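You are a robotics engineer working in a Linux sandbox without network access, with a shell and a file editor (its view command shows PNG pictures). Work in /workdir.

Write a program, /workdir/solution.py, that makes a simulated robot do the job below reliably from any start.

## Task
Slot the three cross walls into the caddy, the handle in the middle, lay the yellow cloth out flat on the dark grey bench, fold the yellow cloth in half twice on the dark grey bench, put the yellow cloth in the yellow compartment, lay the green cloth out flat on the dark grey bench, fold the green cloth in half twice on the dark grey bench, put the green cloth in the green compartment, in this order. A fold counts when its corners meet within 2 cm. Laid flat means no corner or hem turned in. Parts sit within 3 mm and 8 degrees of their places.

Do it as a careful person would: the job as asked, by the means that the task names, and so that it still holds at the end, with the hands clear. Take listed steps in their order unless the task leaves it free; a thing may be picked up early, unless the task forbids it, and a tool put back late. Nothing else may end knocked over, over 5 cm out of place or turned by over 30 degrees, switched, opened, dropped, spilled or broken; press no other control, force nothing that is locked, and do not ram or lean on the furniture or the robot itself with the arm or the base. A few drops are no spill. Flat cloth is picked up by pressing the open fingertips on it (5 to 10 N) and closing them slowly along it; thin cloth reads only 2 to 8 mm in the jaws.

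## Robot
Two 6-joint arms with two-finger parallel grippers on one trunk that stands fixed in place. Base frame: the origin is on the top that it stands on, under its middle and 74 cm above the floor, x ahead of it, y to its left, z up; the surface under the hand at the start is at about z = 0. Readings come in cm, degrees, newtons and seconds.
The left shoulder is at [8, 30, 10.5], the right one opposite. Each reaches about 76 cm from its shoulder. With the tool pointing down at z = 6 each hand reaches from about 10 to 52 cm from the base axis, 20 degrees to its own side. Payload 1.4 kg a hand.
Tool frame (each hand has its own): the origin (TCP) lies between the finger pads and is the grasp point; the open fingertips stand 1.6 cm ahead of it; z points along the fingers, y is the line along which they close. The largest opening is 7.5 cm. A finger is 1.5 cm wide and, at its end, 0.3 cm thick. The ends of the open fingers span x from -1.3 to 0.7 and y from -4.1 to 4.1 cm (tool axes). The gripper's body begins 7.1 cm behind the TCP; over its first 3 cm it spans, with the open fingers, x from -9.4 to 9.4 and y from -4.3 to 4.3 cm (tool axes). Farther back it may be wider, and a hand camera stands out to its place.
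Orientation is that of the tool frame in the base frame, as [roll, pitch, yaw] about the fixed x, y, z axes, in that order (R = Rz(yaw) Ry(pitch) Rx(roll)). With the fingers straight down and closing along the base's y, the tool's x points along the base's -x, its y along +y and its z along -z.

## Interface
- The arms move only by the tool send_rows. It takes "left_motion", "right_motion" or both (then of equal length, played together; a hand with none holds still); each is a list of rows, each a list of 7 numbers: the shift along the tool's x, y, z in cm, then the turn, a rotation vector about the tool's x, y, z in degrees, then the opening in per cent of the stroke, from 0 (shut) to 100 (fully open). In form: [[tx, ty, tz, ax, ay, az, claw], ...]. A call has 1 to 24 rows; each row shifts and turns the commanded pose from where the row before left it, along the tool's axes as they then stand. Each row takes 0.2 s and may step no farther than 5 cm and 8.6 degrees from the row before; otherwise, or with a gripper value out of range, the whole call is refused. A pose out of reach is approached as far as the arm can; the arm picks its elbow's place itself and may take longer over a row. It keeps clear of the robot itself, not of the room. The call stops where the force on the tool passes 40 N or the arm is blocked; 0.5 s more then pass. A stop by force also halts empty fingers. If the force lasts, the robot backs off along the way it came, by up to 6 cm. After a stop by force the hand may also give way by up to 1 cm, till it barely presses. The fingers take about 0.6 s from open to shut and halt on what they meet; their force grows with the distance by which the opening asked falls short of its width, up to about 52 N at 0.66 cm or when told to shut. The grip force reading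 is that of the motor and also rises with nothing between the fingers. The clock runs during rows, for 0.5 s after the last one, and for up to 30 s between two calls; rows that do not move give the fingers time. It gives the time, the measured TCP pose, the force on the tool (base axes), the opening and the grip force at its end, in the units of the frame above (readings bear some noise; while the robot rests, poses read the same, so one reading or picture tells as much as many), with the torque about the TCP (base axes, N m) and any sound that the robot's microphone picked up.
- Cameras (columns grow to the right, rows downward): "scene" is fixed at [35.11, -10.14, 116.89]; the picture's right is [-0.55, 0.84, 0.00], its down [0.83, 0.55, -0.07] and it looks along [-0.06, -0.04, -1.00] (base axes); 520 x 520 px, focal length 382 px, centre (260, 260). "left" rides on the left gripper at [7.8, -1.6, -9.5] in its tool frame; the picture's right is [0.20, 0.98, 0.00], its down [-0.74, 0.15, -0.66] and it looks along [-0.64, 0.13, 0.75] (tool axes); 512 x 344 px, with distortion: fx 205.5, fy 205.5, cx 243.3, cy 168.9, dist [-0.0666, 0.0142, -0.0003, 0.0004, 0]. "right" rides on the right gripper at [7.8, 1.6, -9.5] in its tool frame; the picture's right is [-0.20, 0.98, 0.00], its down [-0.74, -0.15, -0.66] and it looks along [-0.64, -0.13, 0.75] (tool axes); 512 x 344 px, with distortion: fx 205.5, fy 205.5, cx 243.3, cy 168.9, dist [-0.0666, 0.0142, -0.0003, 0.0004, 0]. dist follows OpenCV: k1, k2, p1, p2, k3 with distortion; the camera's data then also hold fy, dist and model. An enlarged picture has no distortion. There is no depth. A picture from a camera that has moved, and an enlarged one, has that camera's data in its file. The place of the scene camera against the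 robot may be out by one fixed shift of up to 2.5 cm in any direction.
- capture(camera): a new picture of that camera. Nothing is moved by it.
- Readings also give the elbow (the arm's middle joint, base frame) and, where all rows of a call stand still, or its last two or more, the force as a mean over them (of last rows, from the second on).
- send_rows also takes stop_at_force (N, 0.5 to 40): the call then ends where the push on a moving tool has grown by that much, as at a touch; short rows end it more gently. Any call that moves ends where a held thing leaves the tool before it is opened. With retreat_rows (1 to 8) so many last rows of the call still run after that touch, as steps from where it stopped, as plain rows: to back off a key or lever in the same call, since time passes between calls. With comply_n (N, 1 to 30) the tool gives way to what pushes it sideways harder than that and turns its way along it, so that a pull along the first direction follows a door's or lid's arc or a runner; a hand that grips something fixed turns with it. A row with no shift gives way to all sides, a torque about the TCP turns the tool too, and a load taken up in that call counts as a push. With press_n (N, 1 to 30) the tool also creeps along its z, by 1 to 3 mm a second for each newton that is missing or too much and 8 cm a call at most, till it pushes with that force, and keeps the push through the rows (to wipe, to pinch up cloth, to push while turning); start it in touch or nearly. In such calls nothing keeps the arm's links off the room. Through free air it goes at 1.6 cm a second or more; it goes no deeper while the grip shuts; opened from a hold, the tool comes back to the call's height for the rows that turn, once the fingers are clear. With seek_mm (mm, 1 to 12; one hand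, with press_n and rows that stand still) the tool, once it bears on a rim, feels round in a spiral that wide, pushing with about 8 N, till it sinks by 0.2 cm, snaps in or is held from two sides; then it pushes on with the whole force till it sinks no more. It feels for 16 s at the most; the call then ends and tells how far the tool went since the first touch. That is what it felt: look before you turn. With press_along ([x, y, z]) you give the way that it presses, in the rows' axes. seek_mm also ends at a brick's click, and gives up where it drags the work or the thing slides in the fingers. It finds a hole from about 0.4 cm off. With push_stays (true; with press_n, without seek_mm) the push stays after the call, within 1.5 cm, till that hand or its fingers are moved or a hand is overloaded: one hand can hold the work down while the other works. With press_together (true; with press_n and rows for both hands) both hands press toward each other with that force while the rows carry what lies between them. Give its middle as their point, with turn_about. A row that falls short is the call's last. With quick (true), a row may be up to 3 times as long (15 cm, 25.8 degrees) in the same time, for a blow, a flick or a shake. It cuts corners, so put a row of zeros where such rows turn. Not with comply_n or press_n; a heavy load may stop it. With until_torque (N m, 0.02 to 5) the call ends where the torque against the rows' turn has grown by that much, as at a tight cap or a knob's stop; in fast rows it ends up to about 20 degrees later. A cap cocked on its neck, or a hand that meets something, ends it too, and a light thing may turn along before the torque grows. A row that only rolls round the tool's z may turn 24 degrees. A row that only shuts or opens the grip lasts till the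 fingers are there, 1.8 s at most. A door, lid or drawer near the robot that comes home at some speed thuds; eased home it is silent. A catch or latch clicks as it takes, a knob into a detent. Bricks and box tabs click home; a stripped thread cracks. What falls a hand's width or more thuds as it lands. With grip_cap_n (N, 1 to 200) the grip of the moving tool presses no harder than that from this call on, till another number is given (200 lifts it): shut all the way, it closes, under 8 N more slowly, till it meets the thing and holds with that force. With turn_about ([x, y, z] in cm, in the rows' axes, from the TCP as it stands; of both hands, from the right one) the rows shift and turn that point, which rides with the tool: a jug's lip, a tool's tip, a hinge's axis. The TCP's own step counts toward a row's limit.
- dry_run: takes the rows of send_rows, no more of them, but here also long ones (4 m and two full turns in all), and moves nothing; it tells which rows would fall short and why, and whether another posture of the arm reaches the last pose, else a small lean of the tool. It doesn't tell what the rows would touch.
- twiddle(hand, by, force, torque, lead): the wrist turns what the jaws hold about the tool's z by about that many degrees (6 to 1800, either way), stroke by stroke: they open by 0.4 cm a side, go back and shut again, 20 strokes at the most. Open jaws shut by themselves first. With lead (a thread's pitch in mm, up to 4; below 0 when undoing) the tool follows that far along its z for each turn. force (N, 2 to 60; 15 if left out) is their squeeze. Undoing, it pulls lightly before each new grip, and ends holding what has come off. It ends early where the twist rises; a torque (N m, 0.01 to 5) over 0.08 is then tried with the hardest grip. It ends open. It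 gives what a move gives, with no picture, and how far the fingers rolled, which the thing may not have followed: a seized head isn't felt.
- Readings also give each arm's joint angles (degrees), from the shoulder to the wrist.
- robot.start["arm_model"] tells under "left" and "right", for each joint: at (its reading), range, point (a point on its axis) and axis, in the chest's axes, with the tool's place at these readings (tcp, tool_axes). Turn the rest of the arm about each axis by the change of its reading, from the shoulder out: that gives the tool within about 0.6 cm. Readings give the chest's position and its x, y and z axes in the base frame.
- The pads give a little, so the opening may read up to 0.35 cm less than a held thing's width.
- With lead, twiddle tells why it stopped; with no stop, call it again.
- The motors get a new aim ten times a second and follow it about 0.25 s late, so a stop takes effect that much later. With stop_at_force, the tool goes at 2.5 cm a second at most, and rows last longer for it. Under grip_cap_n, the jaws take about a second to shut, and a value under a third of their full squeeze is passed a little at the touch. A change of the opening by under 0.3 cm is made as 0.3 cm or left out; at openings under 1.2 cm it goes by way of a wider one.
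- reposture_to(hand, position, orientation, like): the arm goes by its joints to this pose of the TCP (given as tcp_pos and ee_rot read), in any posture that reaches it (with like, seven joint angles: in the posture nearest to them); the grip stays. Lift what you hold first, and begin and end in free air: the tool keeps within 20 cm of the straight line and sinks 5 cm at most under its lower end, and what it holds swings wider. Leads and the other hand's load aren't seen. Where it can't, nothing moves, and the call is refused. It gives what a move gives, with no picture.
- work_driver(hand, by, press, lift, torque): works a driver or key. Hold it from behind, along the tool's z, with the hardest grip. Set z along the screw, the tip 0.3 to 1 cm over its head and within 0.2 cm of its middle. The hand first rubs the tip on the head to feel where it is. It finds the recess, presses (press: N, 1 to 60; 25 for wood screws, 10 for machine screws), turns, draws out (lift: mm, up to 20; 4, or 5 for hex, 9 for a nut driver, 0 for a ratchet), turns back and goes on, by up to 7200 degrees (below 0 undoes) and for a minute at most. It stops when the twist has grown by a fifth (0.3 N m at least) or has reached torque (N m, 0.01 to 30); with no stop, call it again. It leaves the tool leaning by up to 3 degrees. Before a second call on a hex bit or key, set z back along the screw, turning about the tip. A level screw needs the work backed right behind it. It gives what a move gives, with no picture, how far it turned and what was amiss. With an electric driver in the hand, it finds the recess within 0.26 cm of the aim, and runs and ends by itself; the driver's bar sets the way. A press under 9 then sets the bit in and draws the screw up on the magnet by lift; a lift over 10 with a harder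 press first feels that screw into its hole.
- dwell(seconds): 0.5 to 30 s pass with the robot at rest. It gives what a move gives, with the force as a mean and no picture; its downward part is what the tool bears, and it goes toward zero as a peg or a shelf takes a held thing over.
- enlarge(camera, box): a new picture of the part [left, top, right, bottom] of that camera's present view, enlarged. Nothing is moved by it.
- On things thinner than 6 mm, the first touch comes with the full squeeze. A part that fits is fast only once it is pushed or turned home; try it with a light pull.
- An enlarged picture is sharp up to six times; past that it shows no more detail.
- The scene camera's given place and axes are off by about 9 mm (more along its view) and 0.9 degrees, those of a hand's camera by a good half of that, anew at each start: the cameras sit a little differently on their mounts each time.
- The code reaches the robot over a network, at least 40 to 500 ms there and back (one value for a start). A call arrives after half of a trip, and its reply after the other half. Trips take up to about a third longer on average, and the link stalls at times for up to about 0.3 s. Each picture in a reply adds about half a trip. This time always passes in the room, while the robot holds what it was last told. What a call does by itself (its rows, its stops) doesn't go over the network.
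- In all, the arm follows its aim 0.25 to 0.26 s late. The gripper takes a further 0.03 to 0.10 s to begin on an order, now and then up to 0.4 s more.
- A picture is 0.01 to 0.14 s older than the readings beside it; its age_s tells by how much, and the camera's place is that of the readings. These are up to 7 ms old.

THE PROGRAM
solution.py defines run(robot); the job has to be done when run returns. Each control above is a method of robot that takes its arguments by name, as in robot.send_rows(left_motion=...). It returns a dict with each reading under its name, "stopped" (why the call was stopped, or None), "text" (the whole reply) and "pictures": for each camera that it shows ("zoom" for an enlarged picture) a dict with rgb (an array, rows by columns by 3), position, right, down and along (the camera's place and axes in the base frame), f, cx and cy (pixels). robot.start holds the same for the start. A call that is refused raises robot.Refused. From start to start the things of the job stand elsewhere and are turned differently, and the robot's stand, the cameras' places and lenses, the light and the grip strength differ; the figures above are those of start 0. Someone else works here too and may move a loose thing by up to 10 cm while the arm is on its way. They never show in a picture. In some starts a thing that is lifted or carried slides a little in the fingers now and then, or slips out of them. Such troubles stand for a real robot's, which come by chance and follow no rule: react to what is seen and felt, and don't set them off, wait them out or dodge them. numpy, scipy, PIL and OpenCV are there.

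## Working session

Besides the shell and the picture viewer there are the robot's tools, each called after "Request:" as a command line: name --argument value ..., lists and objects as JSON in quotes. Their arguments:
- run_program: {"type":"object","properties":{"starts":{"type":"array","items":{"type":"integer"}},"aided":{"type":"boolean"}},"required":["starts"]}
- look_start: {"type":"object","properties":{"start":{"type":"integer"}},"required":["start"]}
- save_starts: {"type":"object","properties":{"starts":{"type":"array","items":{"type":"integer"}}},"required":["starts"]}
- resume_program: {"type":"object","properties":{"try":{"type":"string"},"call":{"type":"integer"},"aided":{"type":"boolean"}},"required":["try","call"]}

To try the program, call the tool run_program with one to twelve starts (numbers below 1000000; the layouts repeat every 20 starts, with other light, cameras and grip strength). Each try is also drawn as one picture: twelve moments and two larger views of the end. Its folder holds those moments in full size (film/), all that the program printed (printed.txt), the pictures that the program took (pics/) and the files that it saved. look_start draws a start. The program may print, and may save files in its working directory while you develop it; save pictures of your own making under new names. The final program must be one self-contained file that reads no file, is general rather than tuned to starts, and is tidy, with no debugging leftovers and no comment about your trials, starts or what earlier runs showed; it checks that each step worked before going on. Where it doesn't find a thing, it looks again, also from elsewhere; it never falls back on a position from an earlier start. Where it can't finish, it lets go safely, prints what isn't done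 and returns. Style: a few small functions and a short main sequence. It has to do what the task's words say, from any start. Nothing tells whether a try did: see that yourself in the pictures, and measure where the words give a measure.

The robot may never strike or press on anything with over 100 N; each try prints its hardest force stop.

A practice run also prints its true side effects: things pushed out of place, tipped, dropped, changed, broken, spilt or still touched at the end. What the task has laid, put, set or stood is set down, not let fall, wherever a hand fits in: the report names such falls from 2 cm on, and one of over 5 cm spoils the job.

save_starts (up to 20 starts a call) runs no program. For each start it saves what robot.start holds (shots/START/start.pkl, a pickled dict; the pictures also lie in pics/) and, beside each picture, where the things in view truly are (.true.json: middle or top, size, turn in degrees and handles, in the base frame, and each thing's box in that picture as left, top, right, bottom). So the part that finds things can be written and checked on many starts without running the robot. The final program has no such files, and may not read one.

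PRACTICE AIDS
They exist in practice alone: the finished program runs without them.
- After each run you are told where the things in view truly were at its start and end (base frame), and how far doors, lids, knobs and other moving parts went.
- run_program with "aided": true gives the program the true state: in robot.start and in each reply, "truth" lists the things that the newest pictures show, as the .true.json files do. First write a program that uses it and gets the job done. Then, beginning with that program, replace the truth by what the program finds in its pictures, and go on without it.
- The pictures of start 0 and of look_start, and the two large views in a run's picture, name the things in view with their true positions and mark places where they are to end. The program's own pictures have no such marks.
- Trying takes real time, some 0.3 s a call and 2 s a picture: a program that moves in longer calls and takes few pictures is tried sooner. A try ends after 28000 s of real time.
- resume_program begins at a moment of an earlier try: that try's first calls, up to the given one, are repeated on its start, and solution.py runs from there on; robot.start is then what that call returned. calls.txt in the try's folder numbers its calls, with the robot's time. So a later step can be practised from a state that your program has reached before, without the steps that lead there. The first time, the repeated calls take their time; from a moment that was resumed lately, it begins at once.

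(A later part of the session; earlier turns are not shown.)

Request:
run_program --starts '[305,310,311,304,197,199,191,203]' --aided true

```text
start 305: the program ran to its end; ended at 390 s after 240 calls; force stops 0; side effects: none; picture: runs/087_start305/film.png
truly, at the start (base frame, cm): end wall middle [32.7, -21.4, 2.3], turned -143.0 degrees; handle wall middle [30.7, -18.9, 3.6], turned -143.0 degrees; end wall middle [28.8, -16.3, 2.3], turned -143.0 degrees; yellow cloth middle [34.2, -58.8, 0.0], its own corners [[49.8, -72.3, 0.1], [47.8, -44.3, 0.1], [19.5, -45.8, 0.1], [21.5, -73.8, 0.1]], 100% lying open; dark grey bench top [13.5, -29.0, 0.0], turned 90.0 degrees; yellow compartment top [35.4, 5.5, 0.5], turned 90.0 degrees; green cloth middle [7.6, -63.2, 0.1], its own corners [[24.2, -75.3, 0.1], [19.9, -47.5, 0.2], [-8.2, -51.5, 0.1], [-3.8, -79.3, 0.1]], 100% lying open; green compartment top [16.6, 5.5, 0.5], turned 90.0 degrees; wall rest middle [30.7, -18.9, 0.8], turned 127.0 degrees; cloth caddy middle [26.0, 5.5, 2.0], turned 90.0 degrees
truly, at the end (base frame, cm): end wall middle [44.7, 4.6, 2.3], turned -94.0 degrees; handle wall middle [26.0, 6.0, 3.6], turned -94.0 degrees; end wall middle [7.2, 7.4, 2.3], turned -94.0 degrees; yellow cloth middle [34.2, -58.8, 0.0], its own corners [[49.8, -72.3, 0.1], [47.8, -44.3, 0.1], [19.5, -45.8, 0.1], [21.5, -73.8, 0.1]], 100% lying open; dark grey bench top [13.5, -29.0, 0.0], turned 90.0 degrees; yellow compartment top [35.3, 5.2, 0.5], turned 86.0 degrees; green cloth middle [7.6, -63.2, 0.1], its own corners [[24.2, -75.3, 0.1], [19.9, -47.5, 0.2], [-8.2, -51.5, 0.1], [-3.8, -79.3, 0.1]], 100% lying open; green compartment top [16.6, 6.7, 0.5], turned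 86.0 degrees; wall rest middle [30.8, -19.1, 0.8], turned 127.0 degrees; cloth caddy middle [26.0, 5.9, 2.0], turned 86.0 degrees

start 310: the program ran to its end; ended at 297 s after 192 calls; force stops 0; side effects: none; picture: runs/087_start310/film.png
truly, at the start (base frame, cm): end wall middle [29.4, -23.1, 2.3], turned 174.0 degrees; handle wall middle [29.7, -19.9, 3.6], turned 174.0 degrees; end wall middle [30.1, -16.8, 2.3], turned 174.0 degrees; yellow cloth middle [39.0, -66.0, 0.0], its own corners [[52.2, -81.9, 0.1], [53.2, -54.0, -3.0], [26.7, -50.7, 0.1], [24.0, -78.7, 0.3]], 100% lying open; dark grey bench top [13.5, -29.0, 0.0], turned 90.0 degrees; yellow compartment top [35.4, 5.5, 0.5], turned 90.0 degrees; green cloth middle [12.1, -60.5, 0.1], its own corners [[24.0, -77.3, 0.2], [28.8, -49.6, 0.1], [1.0, -44.3, 0.1], [-3.8, -72.0, 0.1]], 100% lying open; green compartment top [16.6, 5.5, 0.5], turned 90.0 degrees; wall rest middle [29.7, -19.9, 0.8], turned 84.0 degrees; cloth caddy middle [26.0, 5.5, 2.0], turned 90.0 degrees
truly, at the end (base frame, cm): end wall middle [44.5, 5.4, 2.3], turned -91.0 degrees; handle wall middle [25.7, 5.6, 3.6], turned -91.0 degrees; end wall middle [30.1, -16.6, 2.3], turned 173.0 degrees; yellow cloth middle [39.0, -66.0, 0.0], its own corners [[52.2, -81.9, 0.1], [53.2, -54.0, -3.0], [26.7, -50.7, 0.1], [24.0, -78.7, 0.3]], 100% lying open; yellow compartment top [35.1, 5.5, 0.5], turned 89.0 degrees; green cloth middle [12.1, -60.5, 0.1], its own corners [[24.0, -77.3, 0.2], [28.8, -49.6, 0.1], [1.0, -44.3, 0.1], [-3.8, -72.0, 0.1]], 100% lying open; green compartment top [16.3, 5.9, 0.5], turned 89.0 degrees; cloth caddy middle [25.7, 5.7, 2.0], turned 89.0 degrees; wall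 rest middle [29.7, -19.8, 0.8], turned 83.0 degrees; wipes carton middle [-13.0, 24.0, 5.5], turned 86.0 degrees
trouble

start 311: the program ran to its end; ended at 668 s after 433 calls; force stops 0; side effects: caddy end1 is still touched; picture: runs/087_start311/film.png
truly, at the start (base frame, cm): end wall middle [31.4, -20.7, 2.3], turned 176.0 degrees; handle wall middle [31.6, -17.5, 3.6], turned 176.0 degrees; end wall middle [31.8, -14.3, 2.3], turned 176.0 degrees; yellow cloth middle [44.3, -66.8, 0.0], its own corners [[59.3, -79.3, -3.2], [57.0, -51.4, 0.1], [28.8, -54.8, 0.1], [32.7, -82.7, 0.1]], 100% lying open; dark grey bench top [18.5, -29.0, 0.0], turned 90.0 degrees; yellow compartment top [40.4, 5.5, 0.5], turned 90.0 degrees; green cloth middle [16.2, -71.2, 0.1], its own corners [[34.1, -81.5, 0.3], [26.8, -54.3, 0.1], [-0.8, -61.3, 0.1], [6.6, -88.4, 0.1]], 100% lying open; green compartment top [21.6, 5.5, 0.5], turned 90.0 degrees; wall rest middle [31.6, -17.5, 0.8], turned 86.0 degrees; cloth caddy middle [31.0, 5.5, 2.0], turned 90.0 degrees
truly, at the end (base frame, cm): end wall middle [45.8, 0.6, 2.3], turned -111.0 degrees; handle wall middle [28.2, 7.3, 3.6], turned -111.0 degrees; end wall middle [11.9, 12.5, 11.9], turned -114.0 degrees; yellow cloth middle [44.3, -66.8, 0.0], its own corners [[59.3, -79.3, -3.2], [57.0, -51.4, 0.1], [28.8, -54.8, 0.1], [32.7, -82.7, 0.1]], 100% lying open; dark grey bench top [18.5, -29.0, 0.0], turned 90.0 degrees; yellow compartment top [37.0, 4.0, 0.5], turned 69.0 degrees; green cloth middle [16.2, -71.2, 0.1], its own corners [[34.1, -81.5, 0.3], [26.8, -54.3, 0.1], [-0.8, -61.3, 0.1], [6.6, -88.4, 0.1]], 100% lying open; green compartment top [19.4, 10.6, 0.5], turned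 69.0 degrees; cloth caddy middle [28.2, 7.3, 2.0], turned 69.0 degrees; wipes carton middle [-8.0, 24.0, 5.5], turned 86.0 degrees; wall rest middle [31.5, -16.8, 0.8], turned 87.0 degrees
Trying again: a wall does not go down in its slot.
trouble

start 304: the program ran to its end; ended at 389 s after 236 calls; force stops 0; side effects: none; picture: runs/087_start304/film.png
truly, at the start (base frame, cm): end wall middle [25.0, -26.5, 2.3], turned -143.0 degrees; handle wall middle [23.1, -24.0, 3.6], turned -143.0 degrees; end wall middle [21.2, -21.4, 2.3], turned -143.0 degrees; yellow cloth middle [36.0, -59.9, 0.1], its own corners [[51.4, -73.6, 0.1], [49.8, -45.5, 0.1], [21.4, -46.7, 0.1], [23.1, -74.8, 0.3]], 100% lying open; dark grey bench top [13.5, -29.0, 0.0], turned 90.0 degrees; yellow compartment top [35.4, 5.5, 0.5], turned 90.0 degrees; green cloth middle [8.8, -65.7, 0.1], its own corners [[23.9, -79.7, 0.1], [22.9, -51.7, 0.2], [-5.5, -52.2, 0.1], [-4.4, -80.3, 0.1]], 100% lying open; green compartment top [16.6, 5.5, 0.5], turned 90.0 degrees; wall rest middle [23.1, -24.0, 0.8], turned 127.0 degrees; cloth caddy middle [26.0, 5.5, 2.0], turned 90.0 degrees
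truly, at the end (base frame, cm): end wall middle [44.6, 3.6, 2.3], turned -96.0 degrees; handle wall middle [25.8, 5.4, 3.6], turned -96.0 degrees; end wall middle [7.1, 7.5, 2.3], turned -96.0 degrees; yellow cloth middle [36.0, -59.9, 0.1], its own corners [[51.4, -73.6, 0.1], [49.8, -45.5, 0.1], [21.4, -46.7, 0.1], [23.1, -74.8, 0.3]], 100% lying open; dark grey bench top [13.5, -29.0, 0.0], turned 90.0 degrees; yellow compartment top [35.2, 4.5, 0.5], turned 84.0 degrees; green cloth middle [8.8, -65.7, 0.1], its own corners [[23.9, -79.7, 0.1], [22.8, -51.6, 0.2], [-5.5, -52.4, 0.1], [-4.4, -80.3, 0.1]], 100% lying open; green compartment top [16.5, 6.5, 0.5], turned 84.0 degrees; wall rest middle [23.3, -24.0, 0.8], turned 127.0 degrees; cloth caddy middle [25.8, 5.5, 2.0], turned 84.0 degrees; wipes carton middle [-13.0, 24.0, 5.5], turned 86.0 degrees
Trying again: a pose was out of reach.

start 197: the program ran to its end; ended at 405 s after 213 calls; force stops 0; side effects: caddy end1 is still touched; picture: runs/087_start197/film.png
truly, at the start (base frame, cm): end wall middle [24.5, -17.5, 2.3], turned 176.0 degrees; handle wall middle [24.7, -14.3, 3.6], turned 176.0 degrees; end wall middle [24.9, -11.1, 2.3], turned 176.0 degrees; yellow cloth middle [39.9, -69.3, 0.1], its own corners [[56.5, -81.5, 0.1], [52.3, -53.7, 0.1], [24.2, -57.5, 0.1], [28.4, -85.3, 0.3]], 100% lying open; yellow compartment top [40.4, 5.5, 0.5], turned 90.0 degrees; green cloth middle [14.5, -60.7, 0.1], its own corners [[29.5, -74.9, 0.2], [28.7, -46.7, 0.1], [0.4, -47.1, 0.1], [1.2, -75.2, 0.1]], 100% lying open; green compartment top [21.6, 5.5, 0.5], turned 90.0 degrees; wall rest middle [24.7, -14.3, 0.8], turned 86.0 degrees; cloth caddy middle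 [31.0, 5.5, 2.0], turned 90.0 degrees
truly, at the end (base frame, cm): end wall middle [46.9, 2.8, 2.3], turned -103.0 degrees; handle wall middle [28.6, 6.9, 3.6], turned -103.0 degrees; end wall middle [11.1, 9.7, 11.8], turned -107.0 degrees; yellow cloth middle [39.9, -69.3, 0.1], its own corners [[56.5, -81.5, 0.1], [52.3, -53.7, 0.1], [24.2, -57.5, 0.1], [28.4, -85.3, 0.3]], 100% lying open; dark grey bench top [18.5, -29.0, 0.0], turned 90.0 degrees; yellow compartment top [37.7, 4.9, 0.5], turned 77.0 degrees; green cloth middle [14.5, -60.7, 0.1], its own corners [[29.5, -74.9, 0.2], [28.7, -46.7, 0.1], [0.4, -47.1, 0.1], [1.2, -75.2, 0.1]], 100% lying open; green compartment top [19.4, 9.0, 0.5], turned 77.0 degrees; cloth caddy middle [28.6, 6.9, 2.0], turned 77.0 degrees; wipes carton middle [-8.0, 24.0, 5.5], turned 86.0 degrees; wall rest middle [24.7, -14.0, 0.8], turned 86.0 degrees
trouble

start 199: the program ran to its end; ended at 372 s after 221 calls; force stops 0; side effects: none; picture: runs/087_start199/film.png
truly, at the start (base frame, cm): end wall middle [27.3, -24.2, 2.3], turned 147.0 degrees; handle wall middle [29.1, -21.5, 3.6], turned 147.0 degrees; end wall middle [30.8, -18.9, 2.3], turned 147.0 degrees; yellow cloth middle [33.5, -59.9, 0.0], its own corners [[46.8, -75.7, 0.1], [49.2, -47.6, 0.1], [21.0, -44.7, 0.1], [18.6, -72.8, 0.1]], 100% lying open; dark grey bench top [13.5, -29.0, 0.0], turned 90.0 degrees; yellow compartment top [35.4, 5.5, 0.5], turned 90.0 degrees; green cloth middle [7.6, -60.8, 0.1], its own corners [[23.3, -74.2, 0.1], [21.1, -46.1, 0.2], [-7.2, -47.9, 0.1], [-5.0, -76.0, 0.1]], 100% lying open; green compartment top [16.6, 5.5, 0.5], turned 90.0 degrees; wall rest middle [29.1, -21.5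, 0.8], turned 57.0 degrees; cloth caddy middle [26.0, 5.5, 2.0], turned 90.0 degrees
truly, at the end (base frame, cm): end wall middle [44.6, 5.4, 2.3], turned -95.0 degrees; handle wall middle [25.9, 6.9, 3.6], turned -95.0 degrees; end wall middle [7.2, 8.7, 2.3], turned -95.0 degrees; yellow cloth middle [33.5, -59.9, 0.0], its own corners [[46.8, -75.7, 0.1], [49.2, -47.6, 0.1], [21.0, -44.7, 0.1], [18.6, -72.8, 0.1]], 100% lying open; dark grey bench top [13.5, -29.0, 0.0], turned 90.0 degrees; yellow compartment top [35.3, 6.2, 0.5], turned 85.0 degrees; green cloth middle [7.6, -60.8, 0.1], its own corners [[23.3, -74.2, 0.1], [21.1, -46.1, 0.2], [-7.2, -47.9, 0.1], [-5.0, -76.0, 0.1]], 100% lying open; green compartment top [16.5, 7.8, 0.5], turned 85.0 degrees; wall rest middle [29.2, -21.1, 0.8], turned 56.0 degrees; cloth caddy middle [25.9, 7.0, 2.0], turned 85.0 degrees

start 191: the program ran to its end; ended at 518 s after 315 calls; force stops 0; side effects: none; picture: runs/087_start191/film.png
truly, at the start (base frame, cm): end wall middle [31.4, -20.7, 2.3], turned 176.0 degrees; handle wall middle [31.6, -17.5, 3.6], turned 176.0 degrees; end wall middle [31.8, -14.3, 2.3], turned 176.0 degrees; yellow cloth middle [44.3, -66.8, 0.0], its own corners [[59.3, -79.3, -3.2], [57.0, -51.4, 0.1], [28.8, -54.8, 0.1], [32.7, -82.7, 0.1]], 100% lying open; dark grey bench top [18.5, -29.0, 0.0], turned 90.0 degrees; yellow compartment top [40.4, 5.5, 0.5], turned 90.0 degrees; green cloth middle [16.2, -71.2, 0.1], its own corners [[34.1, -81.5, 0.3], [26.8, -54.3, 0.1], [-0.8, -61.3, 0.1], [6.6, -88.4, 0.1]], 100% lying open; green compartment top [21.6, 5.5, 0.5], turned 90.0 degrees; wall rest middle [31.6, -17.5, 0.8], turned 86.0 degrees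; cloth caddy middle [31.0, 5.5, 2.0], turned 90.0 degrees
truly, at the end (base frame, cm): end wall middle [48.1, -0.9, 2.3], turned -100.0 degrees; handle wall middle [29.6, 2.6, 3.6], turned -100.0 degrees; end wall middle [11.1, 5.8, 2.3], turned -100.0 degrees; yellow cloth middle [44.3, -66.8, 0.0], its own corners [[59.3, -79.3, -3.2], [57.0, -51.4, 0.1], [28.8, -54.8, 0.1], [32.7, -82.7, 0.1]], 100% lying open; yellow compartment top [38.9, 0.9, 0.5], turned 80.0 degrees; green cloth middle [16.2, -71.2, 0.1], its own corners [[34.1, -81.5, 0.3], [26.8, -54.3, 0.1], [-0.8, -61.3, 0.1], [6.6, -88.4, 0.1]], 100% lying open; green compartment top [20.3, 4.1, 0.5], turned 80.0 degrees; wall rest middle [31.5, -17.8, 0.8], turned 85.0 degrees; cloth caddy middle [29.6, 2.5, 2.0], turned 80.0 degrees

start 203: the program ran to its end; ended at 517 s after 316 calls; force stops 0; side effects: none; picture: runs/087_start203/film.png
truly, at the start (base frame, cm): end wall middle [26.5, -19.2, 2.3], turned 162.0 degrees; handle wall middle [27.4, -16.2, 3.6], turned 162.0 degrees; end wall middle [28.4, -13.1, 2.3], turned 162.0 degrees; yellow cloth middle [43.9, -64.1, 0.0], its own corners [[55.8, -81.0, 0.1], [58.3, -53.3, -3.7], [32.8, -47.8, 0.1], [27.9, -75.6, 0.1]], 100% lying open; yellow compartment top [40.4, 5.5, 0.5], turned 90.0 degrees; green cloth middle [14.5, -67.4, 0.0], its own corners [[28.9, -82.1, 0.1], [29.3, -54.0, 0.1], [0.9, -53.2, 0.1], [0.6, -81.3, 0.1]], 100% lying open; green compartment top [21.6, 5.5, 0.5], turned 90.0 degrees; wall rest middle [27.4, -16.2, 0.8], turned 72.0 degrees; cloth caddy middle [31.0, 5.5, 2.0], turned 90.0 degrees
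truly, at the end (base frame, cm): end wall middle [46.9, 3.9, 2.3], turned -98.0 degrees; handle wall middle [28.3, 6.6, 3.6], turned -98.0 degrees; end wall middle [9.7, 9.3, 2.3], turned -98.0 degrees; yellow cloth middle [43.9, -64.1, 0.0], its own corners [[55.8, -81.0, 0.1], [58.3, -53.3, -3.7], [32.8, -47.8, 0.1], [27.9, -75.6, 0.1]], 100% lying open; dark grey bench top [18.5, -29.0, 0.0], turned 90.0 degrees; yellow compartment top [37.6, 5.3, 0.5], turned 82.0 degrees; green cloth middle [14.5, -67.4, 0.0], its own corners [[28.9, -82.1, 0.1], [29.3, -54.0, 0.1], [0.9, -53.2, 0.1], [0.6, -81.3, 0.1]], 100% lying open; green compartment top [19.0, 8.0, 0.5], turned 82.0 degrees; wall rest middle [28.5, -16.1, 0.8], turned 71.0 degrees; cloth caddy middle [28.3, 6.7, 2.0], turned 82.0 degrees; wipes carton middle [-8.0, 24.0, 5.5], turned 86.0 degrees
```

```bash
cd /workdir; for f in runs/087_start*/log.txt; do echo "== $f"; grep -E 'TRIAL|levelling|STOP|TEXT|RETRY|Trouble|Lost|== slot|== move' $f | sed -E 's/ z \[[^]]*\]//g; s/ +/ /g' | cut -c1-210; done
```

```text
== runs/087_start191/log.txt
== slot 0 place 0 grasp [0. 0. 3.7] lean 15
TRIAL 0 (4.5, 0, 14) True | [0. 0. 4.6] yaw 0 tilt 1 caddy [31.0, 5.5] 90.0 | [0. 0. 1.1] yaw 0 tilt 1 caddy [31.0, 5.5] 89.0
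== slot 1 place -3.2 grasp [0. 0. 1.8] lean 45
TRIAL 1 (4.5, 0, 14) False | [0.1 0.23 4.95] yaw 0 tilt 0 caddy [31.0, 5.5] 89.0 | [0.1 0.23 4.95] yaw 0 tilt 0 caddy [31.0, 5.5] 89.0
TRIAL 1 (3, 0.5, 14) False | [-0.07 -0.12 4.35] yaw 0 tilt 1 caddy [30.8, 6.2] 87.0 | [-0.07 -0.12 4.35] yaw 0 tilt 1 caddy [30.8, 6.2] 87.0
TRIAL 1 (3, 0, 14) False | [-0.18 -0.15 4.55] yaw 0 tilt 1 caddy [30.2, 5.9] 84.0 | [0.09 0.41 2.15] yaw 1 tilt 2 caddy [30.0, 5.8] 83.0
TRIAL 1 (4.5, 0, 14) False | [0.02 0.19 4.65] yaw 0 tilt 0 caddy [30.0, 5.8] 83.0 | [0.02 0.19 4.65] yaw 0 tilt 0 caddy [30.0, 5.8] 83.0
 levelling [ 38.81 -29.99 1.93]
TRIAL 1 (3, 0, 14) False | [-0.09 0.13 4.65] yaw 0 tilt 0 caddy [29.9, 6.1] 81.0 | [0.07 0.69 2.15] yaw 1 tilt 1 caddy [29.7, 6.1] 80.0
TRIAL 1 (3, 0.5, 14) True | [-0.03 0.06 4.75] yaw 0 tilt 0 caddy [29.7, 6.1] 80.0 | [-0.01 0.8 1.85] yaw 0 tilt 0 caddy [29.2, 5.9] 79.0
 levelling [ 37.69 -30. 1.7 ]
 levelling [ 37.52 -29.99 1.45]
== slot -1 place 3.2 grasp [0. 0. 1.8] lean 3
TRIAL -1 (3, 0, 14) True | [ 0.03 -0.06 4.55] yaw 0 tilt 0 caddy [29.6, 2.5] 80.0 | [-0.01 0.14 1.15] yaw 0 tilt 1 caddy [29.6, 2.5] 80.0
== move rest [ 27.44 -17.17 0.75] [ -0. 0. -55.58] -> [ -5.36 -39.46 0.75] [ -0. 0. -65.23]
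== move rest [ -5.88 -39.1 0.75] [ -0. 0. -67.95] -> [ 27.44 -17.17 0.75] [ -0. 0. -55.58]
== runs/087_start197/log.txt
== slot 0 place 0 grasp [0. 0. 3.7] lean 12
TRIAL 0 (3, 0.5, 14) True | [-0.1 -0.5 4.5] yaw 0 tilt 1 caddy [31.0, 5.5] 90.0 | [ 0. -0.3 1.1] yaw 0 tilt 1 caddy [30.9, 5.5] 90.0
== slot 1 place -3.2 grasp [0. 0. 1.8] lean 39
TRIAL 1 (3, 0.5, 14) False | [-0.2 0. 4.45] yaw -1 tilt 0 caddy [30.9, 5.6] 90.0 | [-0.2 0. 4.45] yaw -1 tilt 0 caddy [30.9, 5.6] 90.0
TRIAL 1 (3, 0, 14) False | [-0.18 0.07 4.45] yaw 0 tilt 0 caddy [30.4, 5.1] 87.0 | [0.1 0.62 2.05] yaw 2 tilt 5 caddy [30.0, 5.2] 86.0
TRIAL 1 (4.5, 0, 14) False | [-0.07 0.21 4.55] yaw 0 tilt 1 caddy [30.0, 5.1] 86.0 | [-0.01 -0.16 1.65] yaw 0 tilt 6 caddy [29.8, 5.6] 85.0
TRIAL 1 (3, 0, 14) False | [-0.32 -0.09 4.75] yaw 0 tilt 0 caddy [29.8, 5.6] 85.0 | [-0.04 0.36 1.95] yaw 0 tilt 6 caddy [29.8, 5.8] 84.0
TRIAL 1 (3, 0.5, 14) True | [-0.11 0.15 4.95] yaw 0 tilt 0 caddy [29.8, 5.8] 84.0 | [0.02 1. 1.85] yaw 1 tilt 1 caddy [29.1, 5.7] 83.0
TRIAL 1 (4.5, 0, 14) False | [-0.07 0.08 4.55] yaw 0 tilt 0 caddy [29.1, 5.7] 83.0 | [0.01 0.75 1.85] yaw 1 tilt 3 caddy [28.9, 5.9] 81.0
== slot -1 place 3.2 grasp [0. 0. 1.8] lean 3
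 TEXT 212 ['right hand out of reach, approached as far as the arm can: row 21 (row 21: the arm would meet the other arm; short by 1.7 cm and 4.0 degrees)']
== runs/087_start199/log.txt
== slot 0 place 0 grasp [0. 0. 3.7] lean 12
TRIAL 0 (4.5, 0, 14) True | [0. 0.1 4.6] yaw 0 tilt 0 caddy [26.0, 5.5] 90.0 | [ 0. -0.2 1.1] yaw 0 tilt 0 caddy [26.0, 5.7] 89.0
== slot 1 place -3.2 grasp [0. 0. 1.8] lean 30
TRIAL 1 (3, 0, 14) False | [ 0. -0.07 4.65] yaw 0 tilt 0 caddy [26.0, 5.7] 89.0 | [0.1 0.46 1.85] yaw 1 tilt 4 caddy [26.0, 5.8] 88.0
TRIAL 1 (3, 0.5, 14) False | [0.01 0.06 4.65] yaw 0 tilt 0 caddy [26.0, 5.8] 88.0 | [0.01 0.06 4.65] yaw 0 tilt 0 caddy [26.0, 5.8] 88.0
TRIAL 1 (4.5, 0, 14) True | [0.01 0.06 4.75] yaw 0 tilt 0 caddy [25.9, 6.0] 88.0 | [ 0.05 -0.41 1.15] yaw 0 tilt 3 caddy [25.9, 6.5] 87.0
 levelling [ 37.75 -35.59 1.62]
TRIAL 1 (4.5, 0, 14) False | [-0.07 -0.02 4.35] yaw 0 tilt 0 caddy [25.9, 6.5] 87.0 | [0.05 0.24 1.95] yaw 1 tilt 3 caddy [26.0, 6.9] 85.0
TRIAL 1 (3, 0.5, 14) False | [-0.12 -0.07 4.45] yaw 0 tilt 0 caddy [26.0, 6.9] 85.0 | [-0.12 -0.07 4.45] yaw 0 tilt 0 caddy [26.0, 6.9] 85.0
TRIAL 1 (3, 0, 14) True | [-0.14 -0.2 4.45] yaw -1 tilt 1 caddy [25.9, 7.0] 86.0 | [-0.03 0.04 1.05] yaw 0 tilt 0 caddy [25.9, 7.0] 85.0
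== slot -1 place 3.2 grasp [0. 0. 1.8] lean 3
TRIAL -1 (3, 0, 14) True | [ 0.05 -0.24 4.25] yaw 0 tilt 1 caddy [25.9, 7.0] 85.0 | [ 0.04 -0.14 0.95] yaw 0 tilt 0 caddy [25.9, 7.0] 85.0
== move rest [ 25.6 -18.69 0.75] [ -0. 0. -26.87] -> [ -5.36 -39.46 0.75] [ -0. 0. -65.23]
== move rest [ -6.47 -39.6 0.75] [ -0. 0. -68.06] -> [ 25.6 -18.69 0.75] [ -0. 0. -26.87]
== runs/087_start203/log.txt
== slot 0 place 0 grasp [0. 0. 3.7] lean 12
TRIAL 0 (3, 0, 14) True | [-0.2 0. 4.6] yaw 0 tilt 0 caddy [31.0, 5.5] 90.0 | [ 0. -0.1 1. ] yaw 0 tilt 1 caddy [31.0, 5.5] 90.0
== slot 1 place -3.2 grasp [0. 0. 1.8] lean 42
TRIAL 1 (3, 0, 14) False | [-0.3 -0.2 4.65] yaw -1 tilt 0 caddy [31.0, 5.5] 90.0 | [-0. 0.43 1.95] yaw 1 tilt 5 caddy [30.8, 5.5] 89.0
TRIAL 1 (3, 0.5, 14) False | [ 0.01 -0.17 4.25] yaw -1 tilt 1 caddy [30.8, 5.5] 89.0 | [ 0.01 -0.17 4.25] yaw -1 tilt 1 caddy [30.8, 5.5] 89.0
TRIAL 1 (4.5, 0, 14) False | [-0.19 0.27 4.45] yaw 0 tilt 0 caddy [30.1, 5.0] 87.0 | [-0.19 0.27 4.45] yaw 0 tilt 0 caddy [30.1, 5.0] 87.0
 levelling [ 39.61 -27.12 1.73]
TRIAL 1 (4.5, 0, 14) False | [-0.05 0.01 4.55] yaw -1 tilt 0 caddy [29.7, 5.6] 86.0 | [-0.05 0.01 4.55] yaw -1 tilt 0 caddy [29.7, 5.6] 86.0
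 levelling [ 39.56 -27.13 1.73]
TRIAL 1 (3, 0.5, 14) False | [-0.04 -2.17 4.55] yaw -1 tilt 1 caddy [29.1, 6.1] 85.0 | [-0.04 -2.17 4.55] yaw -1 tilt 1 caddy [29.1, 6.1] 85.0
 levelling [ 39.76 -27.12 1.7 ]
TRIAL 1 (3, 0, 14) False | [-0.15 0.45 4.35] yaw 0 tilt 0 caddy [29.1, 6.1] 84.0 | [0.06 0.37 2.25] yaw 0 tilt 3 caddy [28.8, 6.4] 84.0
 levelling [ 39.58 -27.07 1.34]
 levelling [ 39.7 -27.07 1.48]
== slot -1 place 3.2 grasp [0. 0. 1.8] lean 3
TRIAL -1 (3, 0, 14) True | [0.01 0.09 4.65] yaw -1 tilt 1 caddy [28.3, 6.7] 82.0 | [ 0.02 -0.01 0.65] yaw 0 tilt 1 caddy [28.3, 6.7] 82.0
== move rest [ 21.36 -14.55 0.75] [ -0. 0. -26.67] -> [ -5.36 -39.46 0.75] [ -0. 0. -65.23]
== move rest [ -6.21 -38.61 0.75] [ -0. 0. -70.01] -> [ 21.36 -14.55 0.75] [ -0. 0. -26.67]
== runs/087_start304/log.txt
== slot 0 place 0 grasp [0. 0. 3.7] lean 6
TRIAL 0 (3, 0.5, 14) True | [-0.3 -0.1 4.6] yaw 0 tilt 0 caddy [26.0, 5.5] 90.0 | [ 0. -0.1 0.9] yaw 0 tilt 1 caddy [26.0, 5.6] 89.0
== move rest [ 27.7 -21.18 0.75] [ -0. 0. -104.87] -> [ 33.68 -16.59 0.75] [ -0. 0. -104.15]
== slot 1 place -3.2 grasp [0. 0. 1.8] lean 33
TRIAL 1 (3, 0, 14) True | [-0.1 -0.07 4.35] yaw 0 tilt 1 caddy [26.0, 5.6] 89.0 | [ 0.01 -0.17 0.95] yaw 0 tilt 1 caddy [26.0, 5.7] 89.0
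TRIAL 1 (3, 0.5, 14) False | [-0.2 -0.08 4.55] yaw -1 tilt 0 caddy [26.0, 5.7] 89.0 | [-0.2 -0.08 4.55] yaw -1 tilt 0 caddy [26.0, 5.7] 89.0
TRIAL 1 (4.5, 0, 14) False | [0.01 0.06 4.65] yaw 0 tilt 0 caddy [25.9, 5.6] 88.0 | [0.1 0.62 1.85] yaw 1 tilt 3 caddy [25.8, 5.8] 86.0
TRIAL 1 (3, 0.5, 14) False | [0.13 0.22 4.75] yaw 0 tilt 0 caddy [25.8, 5.8] 86.0 | [0.13 0.22 4.75] yaw 0 tilt 0 caddy [25.8, 5.8] 86.0
TRIAL 1 (3, 0, 14) True | [-0.03 -0.29 4.15] yaw -1 tilt 1 caddy [25.6, 5.8] 86.0 | [-0.03 0.04 0.95] yaw 1 tilt 0 caddy [25.6, 5.8] 85.0
TRIAL 1 (4.5, 0, 14) True | [-0.22 -0.08 4.45] yaw 0 tilt 1 caddy [25.6, 5.8] 85.0 | [-0.02 -0.06 1.15] yaw 0 tilt 1 caddy [25.7, 5.8] 85.0
== slot -1 place 3.2 grasp [0. 0. 1.8] lean 6
TRIAL -1 (4.5, 0, 14) True | [ 0.03 -0.04 4.25] yaw 0 tilt 1 caddy [25.7, 5.8] 85.0 | [-0.01 0.03 0.75] yaw 0 tilt 0 caddy [25.8, 5.5] 84.0
== move rest [ 25.96 -22.53 0.75] [ -0. 0. -109.75] -> [ -5.84 -38.3 0.75] [ -0. 0. -84.98]
== move rest [ -6.46 -38.41 0.75] [ -0. 0. -85.9] -> [ 20.03 -26.96 0.75] [ -0. 0. -114.75]
 TEXT 208 ["right hand out of reach, approached as far as the arm can: row 13 (row 13: the arm would meet the robot's body; short by 0.6 cm and 3.0 degrees)"]
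 TEXT 210 ["right hand out of reach, approached as far as the arm can: row 1 (row 1: the arm would meet the robot's body; short by 1.0 cm and 0.0 degrees)"]
RETRY move_rest Stopped('a pose was out of reach')
== move rest [ -1.28 -52.62 0.75] [ -0. 0. -90.29] -> [ 27.7 -21.18 0.75] [ -0. 0. -104.87]
== runs/087_start305/log.txt
== slot 0 place 0 grasp [0. 0. 3.7] lean 9
TRIAL 0 (4.5, 0, 14) True | [0.1 0. 4.6] yaw 0 tilt 0 caddy [26.0, 5.5] 90.0 | [ 0. -0.2 0.9] yaw 0 tilt 0 caddy [26.0, 5.6] 89.0
== slot 1 place -3.2 grasp [0. 0. 1.8] lean 27
TRIAL 1 (3, 0, 14) False | [-0.29 -0.28 4.05] yaw 0 tilt 1 caddy [26.0, 5.6] 89.0 | [0. 0.03 1.65] yaw 0 tilt 3 caddy [25.9, 5.6] 89.0
TRIAL 1 (4.5, 0, 14) False | [ 0.01 -0.27 4.75] yaw -1 tilt 1 caddy [25.9, 5.6] 89.0 | [0.11 0.29 1.95] yaw 1 tilt 4 caddy [25.8, 5.7] 87.0
 levelling [ 38.58 -32.84 1.67]
TRIAL 1 (3, 0.5, 14) False | [-0.07 -0.02 4.85] yaw 0 tilt 0 caddy [25.8, 5.7] 87.0 | [-0.07 -0.02 4.85] yaw 0 tilt 0 caddy [25.8, 5.7] 87.0
TRIAL 1 (4.5, 0, 14) False | [ 0.14 -0.21 4.85] yaw -1 tilt 0 caddy [25.6, 5.8] 87.0 | [-0.04 -0.19 1.75] yaw 0 tilt 4 caddy [25.6, 6.0] 86.0
TRIAL 1 (3, 0.5, 14) False | [ 0.05 -0.09 4.65] yaw 0 tilt 0 caddy [25.5, 6.0] 86.0 | [ 0.05 -0.09 4.65] yaw 0 tilt 0 caddy [25.5, 6.0] 86.0
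TRIAL 1 (3, 0, 14) True | [-0.04 -0.19 4.45] yaw -1 tilt 0 caddy [25.6, 6.0] 86.0 | [-0.03 -0.29 0.85] yaw 0 tilt 0 caddy [25.6, 6.0] 86.0
== slot -1 place 3.2 grasp [0. 0. 1.8] lean 0
TRIAL -1 (3, 0.5, 14) True | [-0.25 0.07 4.35] yaw -1 tilt 0 caddy [25.6, 6.0] 86.0 | [-0.02 -0.41 0.95] yaw -1 tilt 1 caddy [25.6, 6.0] 86.0
== move rest [ 26.84 -22.01 0.75] [ -0. 0. -106.48] -> [ -5.84 -38.3 0.75] [ -0. 0. -84.98]
== move rest [ -6.42 -38.95 0.75] [ -0. 0. -83.56] -> [ 26.84 -22.01 0.75] [ -0. 0. -106.48]
== runs/087_start310/log.txt
== slot 0 place 0 grasp [0. 0. 3.7] lean 9
TRIAL 0 (3, 0, 14) True | [-0.2 -0.1 4.5] yaw 0 tilt 0 caddy [26.0, 5.5] 90.0 | [ 0. -0.1 0.8] yaw 0 tilt 0 caddy [26.0, 5.5] 90.0
== slot 1 place -3.2 grasp [0. 0. 1.8] lean 27
TRIAL 1 (3, 0, 14) False | [0.4 0.7 5.55] yaw 0 tilt 2 caddy [26.0, 5.5] 90.0 | [0. 0.2 1.85] yaw 0 tilt 2 caddy [25.9, 5.6] 90.0
TRIAL 1 (4.5, 0, 14) False | [-0.3 -0.1 4.45] yaw -1 tilt 0 caddy [25.9, 5.5] 90.0 | [0.1 0.36 2.15] yaw 1 tilt 5 caddy [25.9, 5.8] 88.0
 levelling [ 38.46 -32.85 1.68]
TRIAL 1 (3, 0.5, 14) False | [-0.1 0.35 4.85] yaw 0 tilt 0 caddy [25.9, 5.8] 88.0 | [-0.1 0.35 4.85] yaw 0 tilt 0 caddy [25.9, 5.8] 88.0
TRIAL 1 (3, 0.5, 14) False | [-0.09 -0.05 4.55] yaw 0 tilt 0 caddy [25.9, 5.8] 88.0 | [-0.09 -0.05 4.55] yaw 0 tilt 0 caddy [25.9, 5.8] 88.0
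TRIAL 1 (3, 0, 14) True | [-0.1 0.35 4.75] yaw 1 tilt 0 caddy [25.7, 5.6] 88.0 | [ 0.01 -0.27 1.25] yaw 0 tilt 2 caddy [25.7, 5.7] 89.0
 levelling [ 38.55 -32.9 1.9 ]
 STOP 191 stopped in row 3 (right hand): the held thing left the tool; the commanded pose is now the measured one
== runs/087_start311/log.txt
== slot 0 place 0 grasp [0. 0. 3.7] lean 15
TRIAL 0 (3, 0.5, 14) True | [-0.2 0.1 4.7] yaw 0 tilt 0 caddy [31.0, 5.5] 90.0 | [-0.1 0.4 1.4] yaw 0 tilt 1 caddy [31.0, 5.5] 90.0
== slot 1 place -3.2 grasp [0. 0. 1.8] lean 45
TRIAL 1 (3, 0.5, 14) False | [-0.1 0.2 5.05] yaw 0 tilt 1 caddy [31.1, 5.7] 90.0 | [-0.1 0.2 5.05] yaw 0 tilt 1 caddy [31.1, 5.7] 90.0
 levelling [ 38.8 -29.99 2.02]
TRIAL 1 (3, 0, 14) True | [-0.2 0.12 4.45] yaw 0 tilt 0 caddy [30.8, 5.6] 89.0 | [0.08 0.86 1.15] yaw 0 tilt 5 caddy [30.5, 5.2] 88.0
TRIAL 1 (4.5, 0, 14) False | [-0.19 -0.05 4.65] yaw 0 tilt 0 caddy [30.5, 5.2] 88.0 | [-0.19 -0.05 4.65] yaw 0 tilt 0 caddy [30.5, 5.2] 88.0
TRIAL 1 (3, 0.5, 14) False | [-0.25 -0.01 4.75] yaw 0 tilt 1 caddy [30.2, 5.5] 86.0 | [-0.25 -0.01 4.75] yaw 0 tilt 1 caddy [30.2, 5.5] 86.0
TRIAL 1 (3, 0, 14) False | [-0.21 -0.18 4.45] yaw 0 tilt 1 caddy [29.8, 5.4] 85.0 | [-0.01 0.16 1.85] yaw 1 tilt 4 caddy [29.6, 5.4] 84.0
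TRIAL 1 (4.5, 0, 14) False | [0.1 0.08 4.85] yaw 1 tilt 0 caddy [29.5, 5.4] 84.0 | [0.21 0.55 2.05] yaw 2 tilt 3 caddy [29.4, 5.4] 82.0
 levelling [ 38.66 -30. 1.92]
 levelling [ 38.53 -29.88 1.97]
RETRY seat_wall Trouble('a wall does not go down in its slot')
== slot -1 place 3.2 grasp [0. 0. 1.8] lean 9
 TEXT 432 ['right hand out of reach, approached as far as the arm can: row 21 (row 21: the arm would meet the other arm; short by 1.7 cm and 3.0 degrees)']
```

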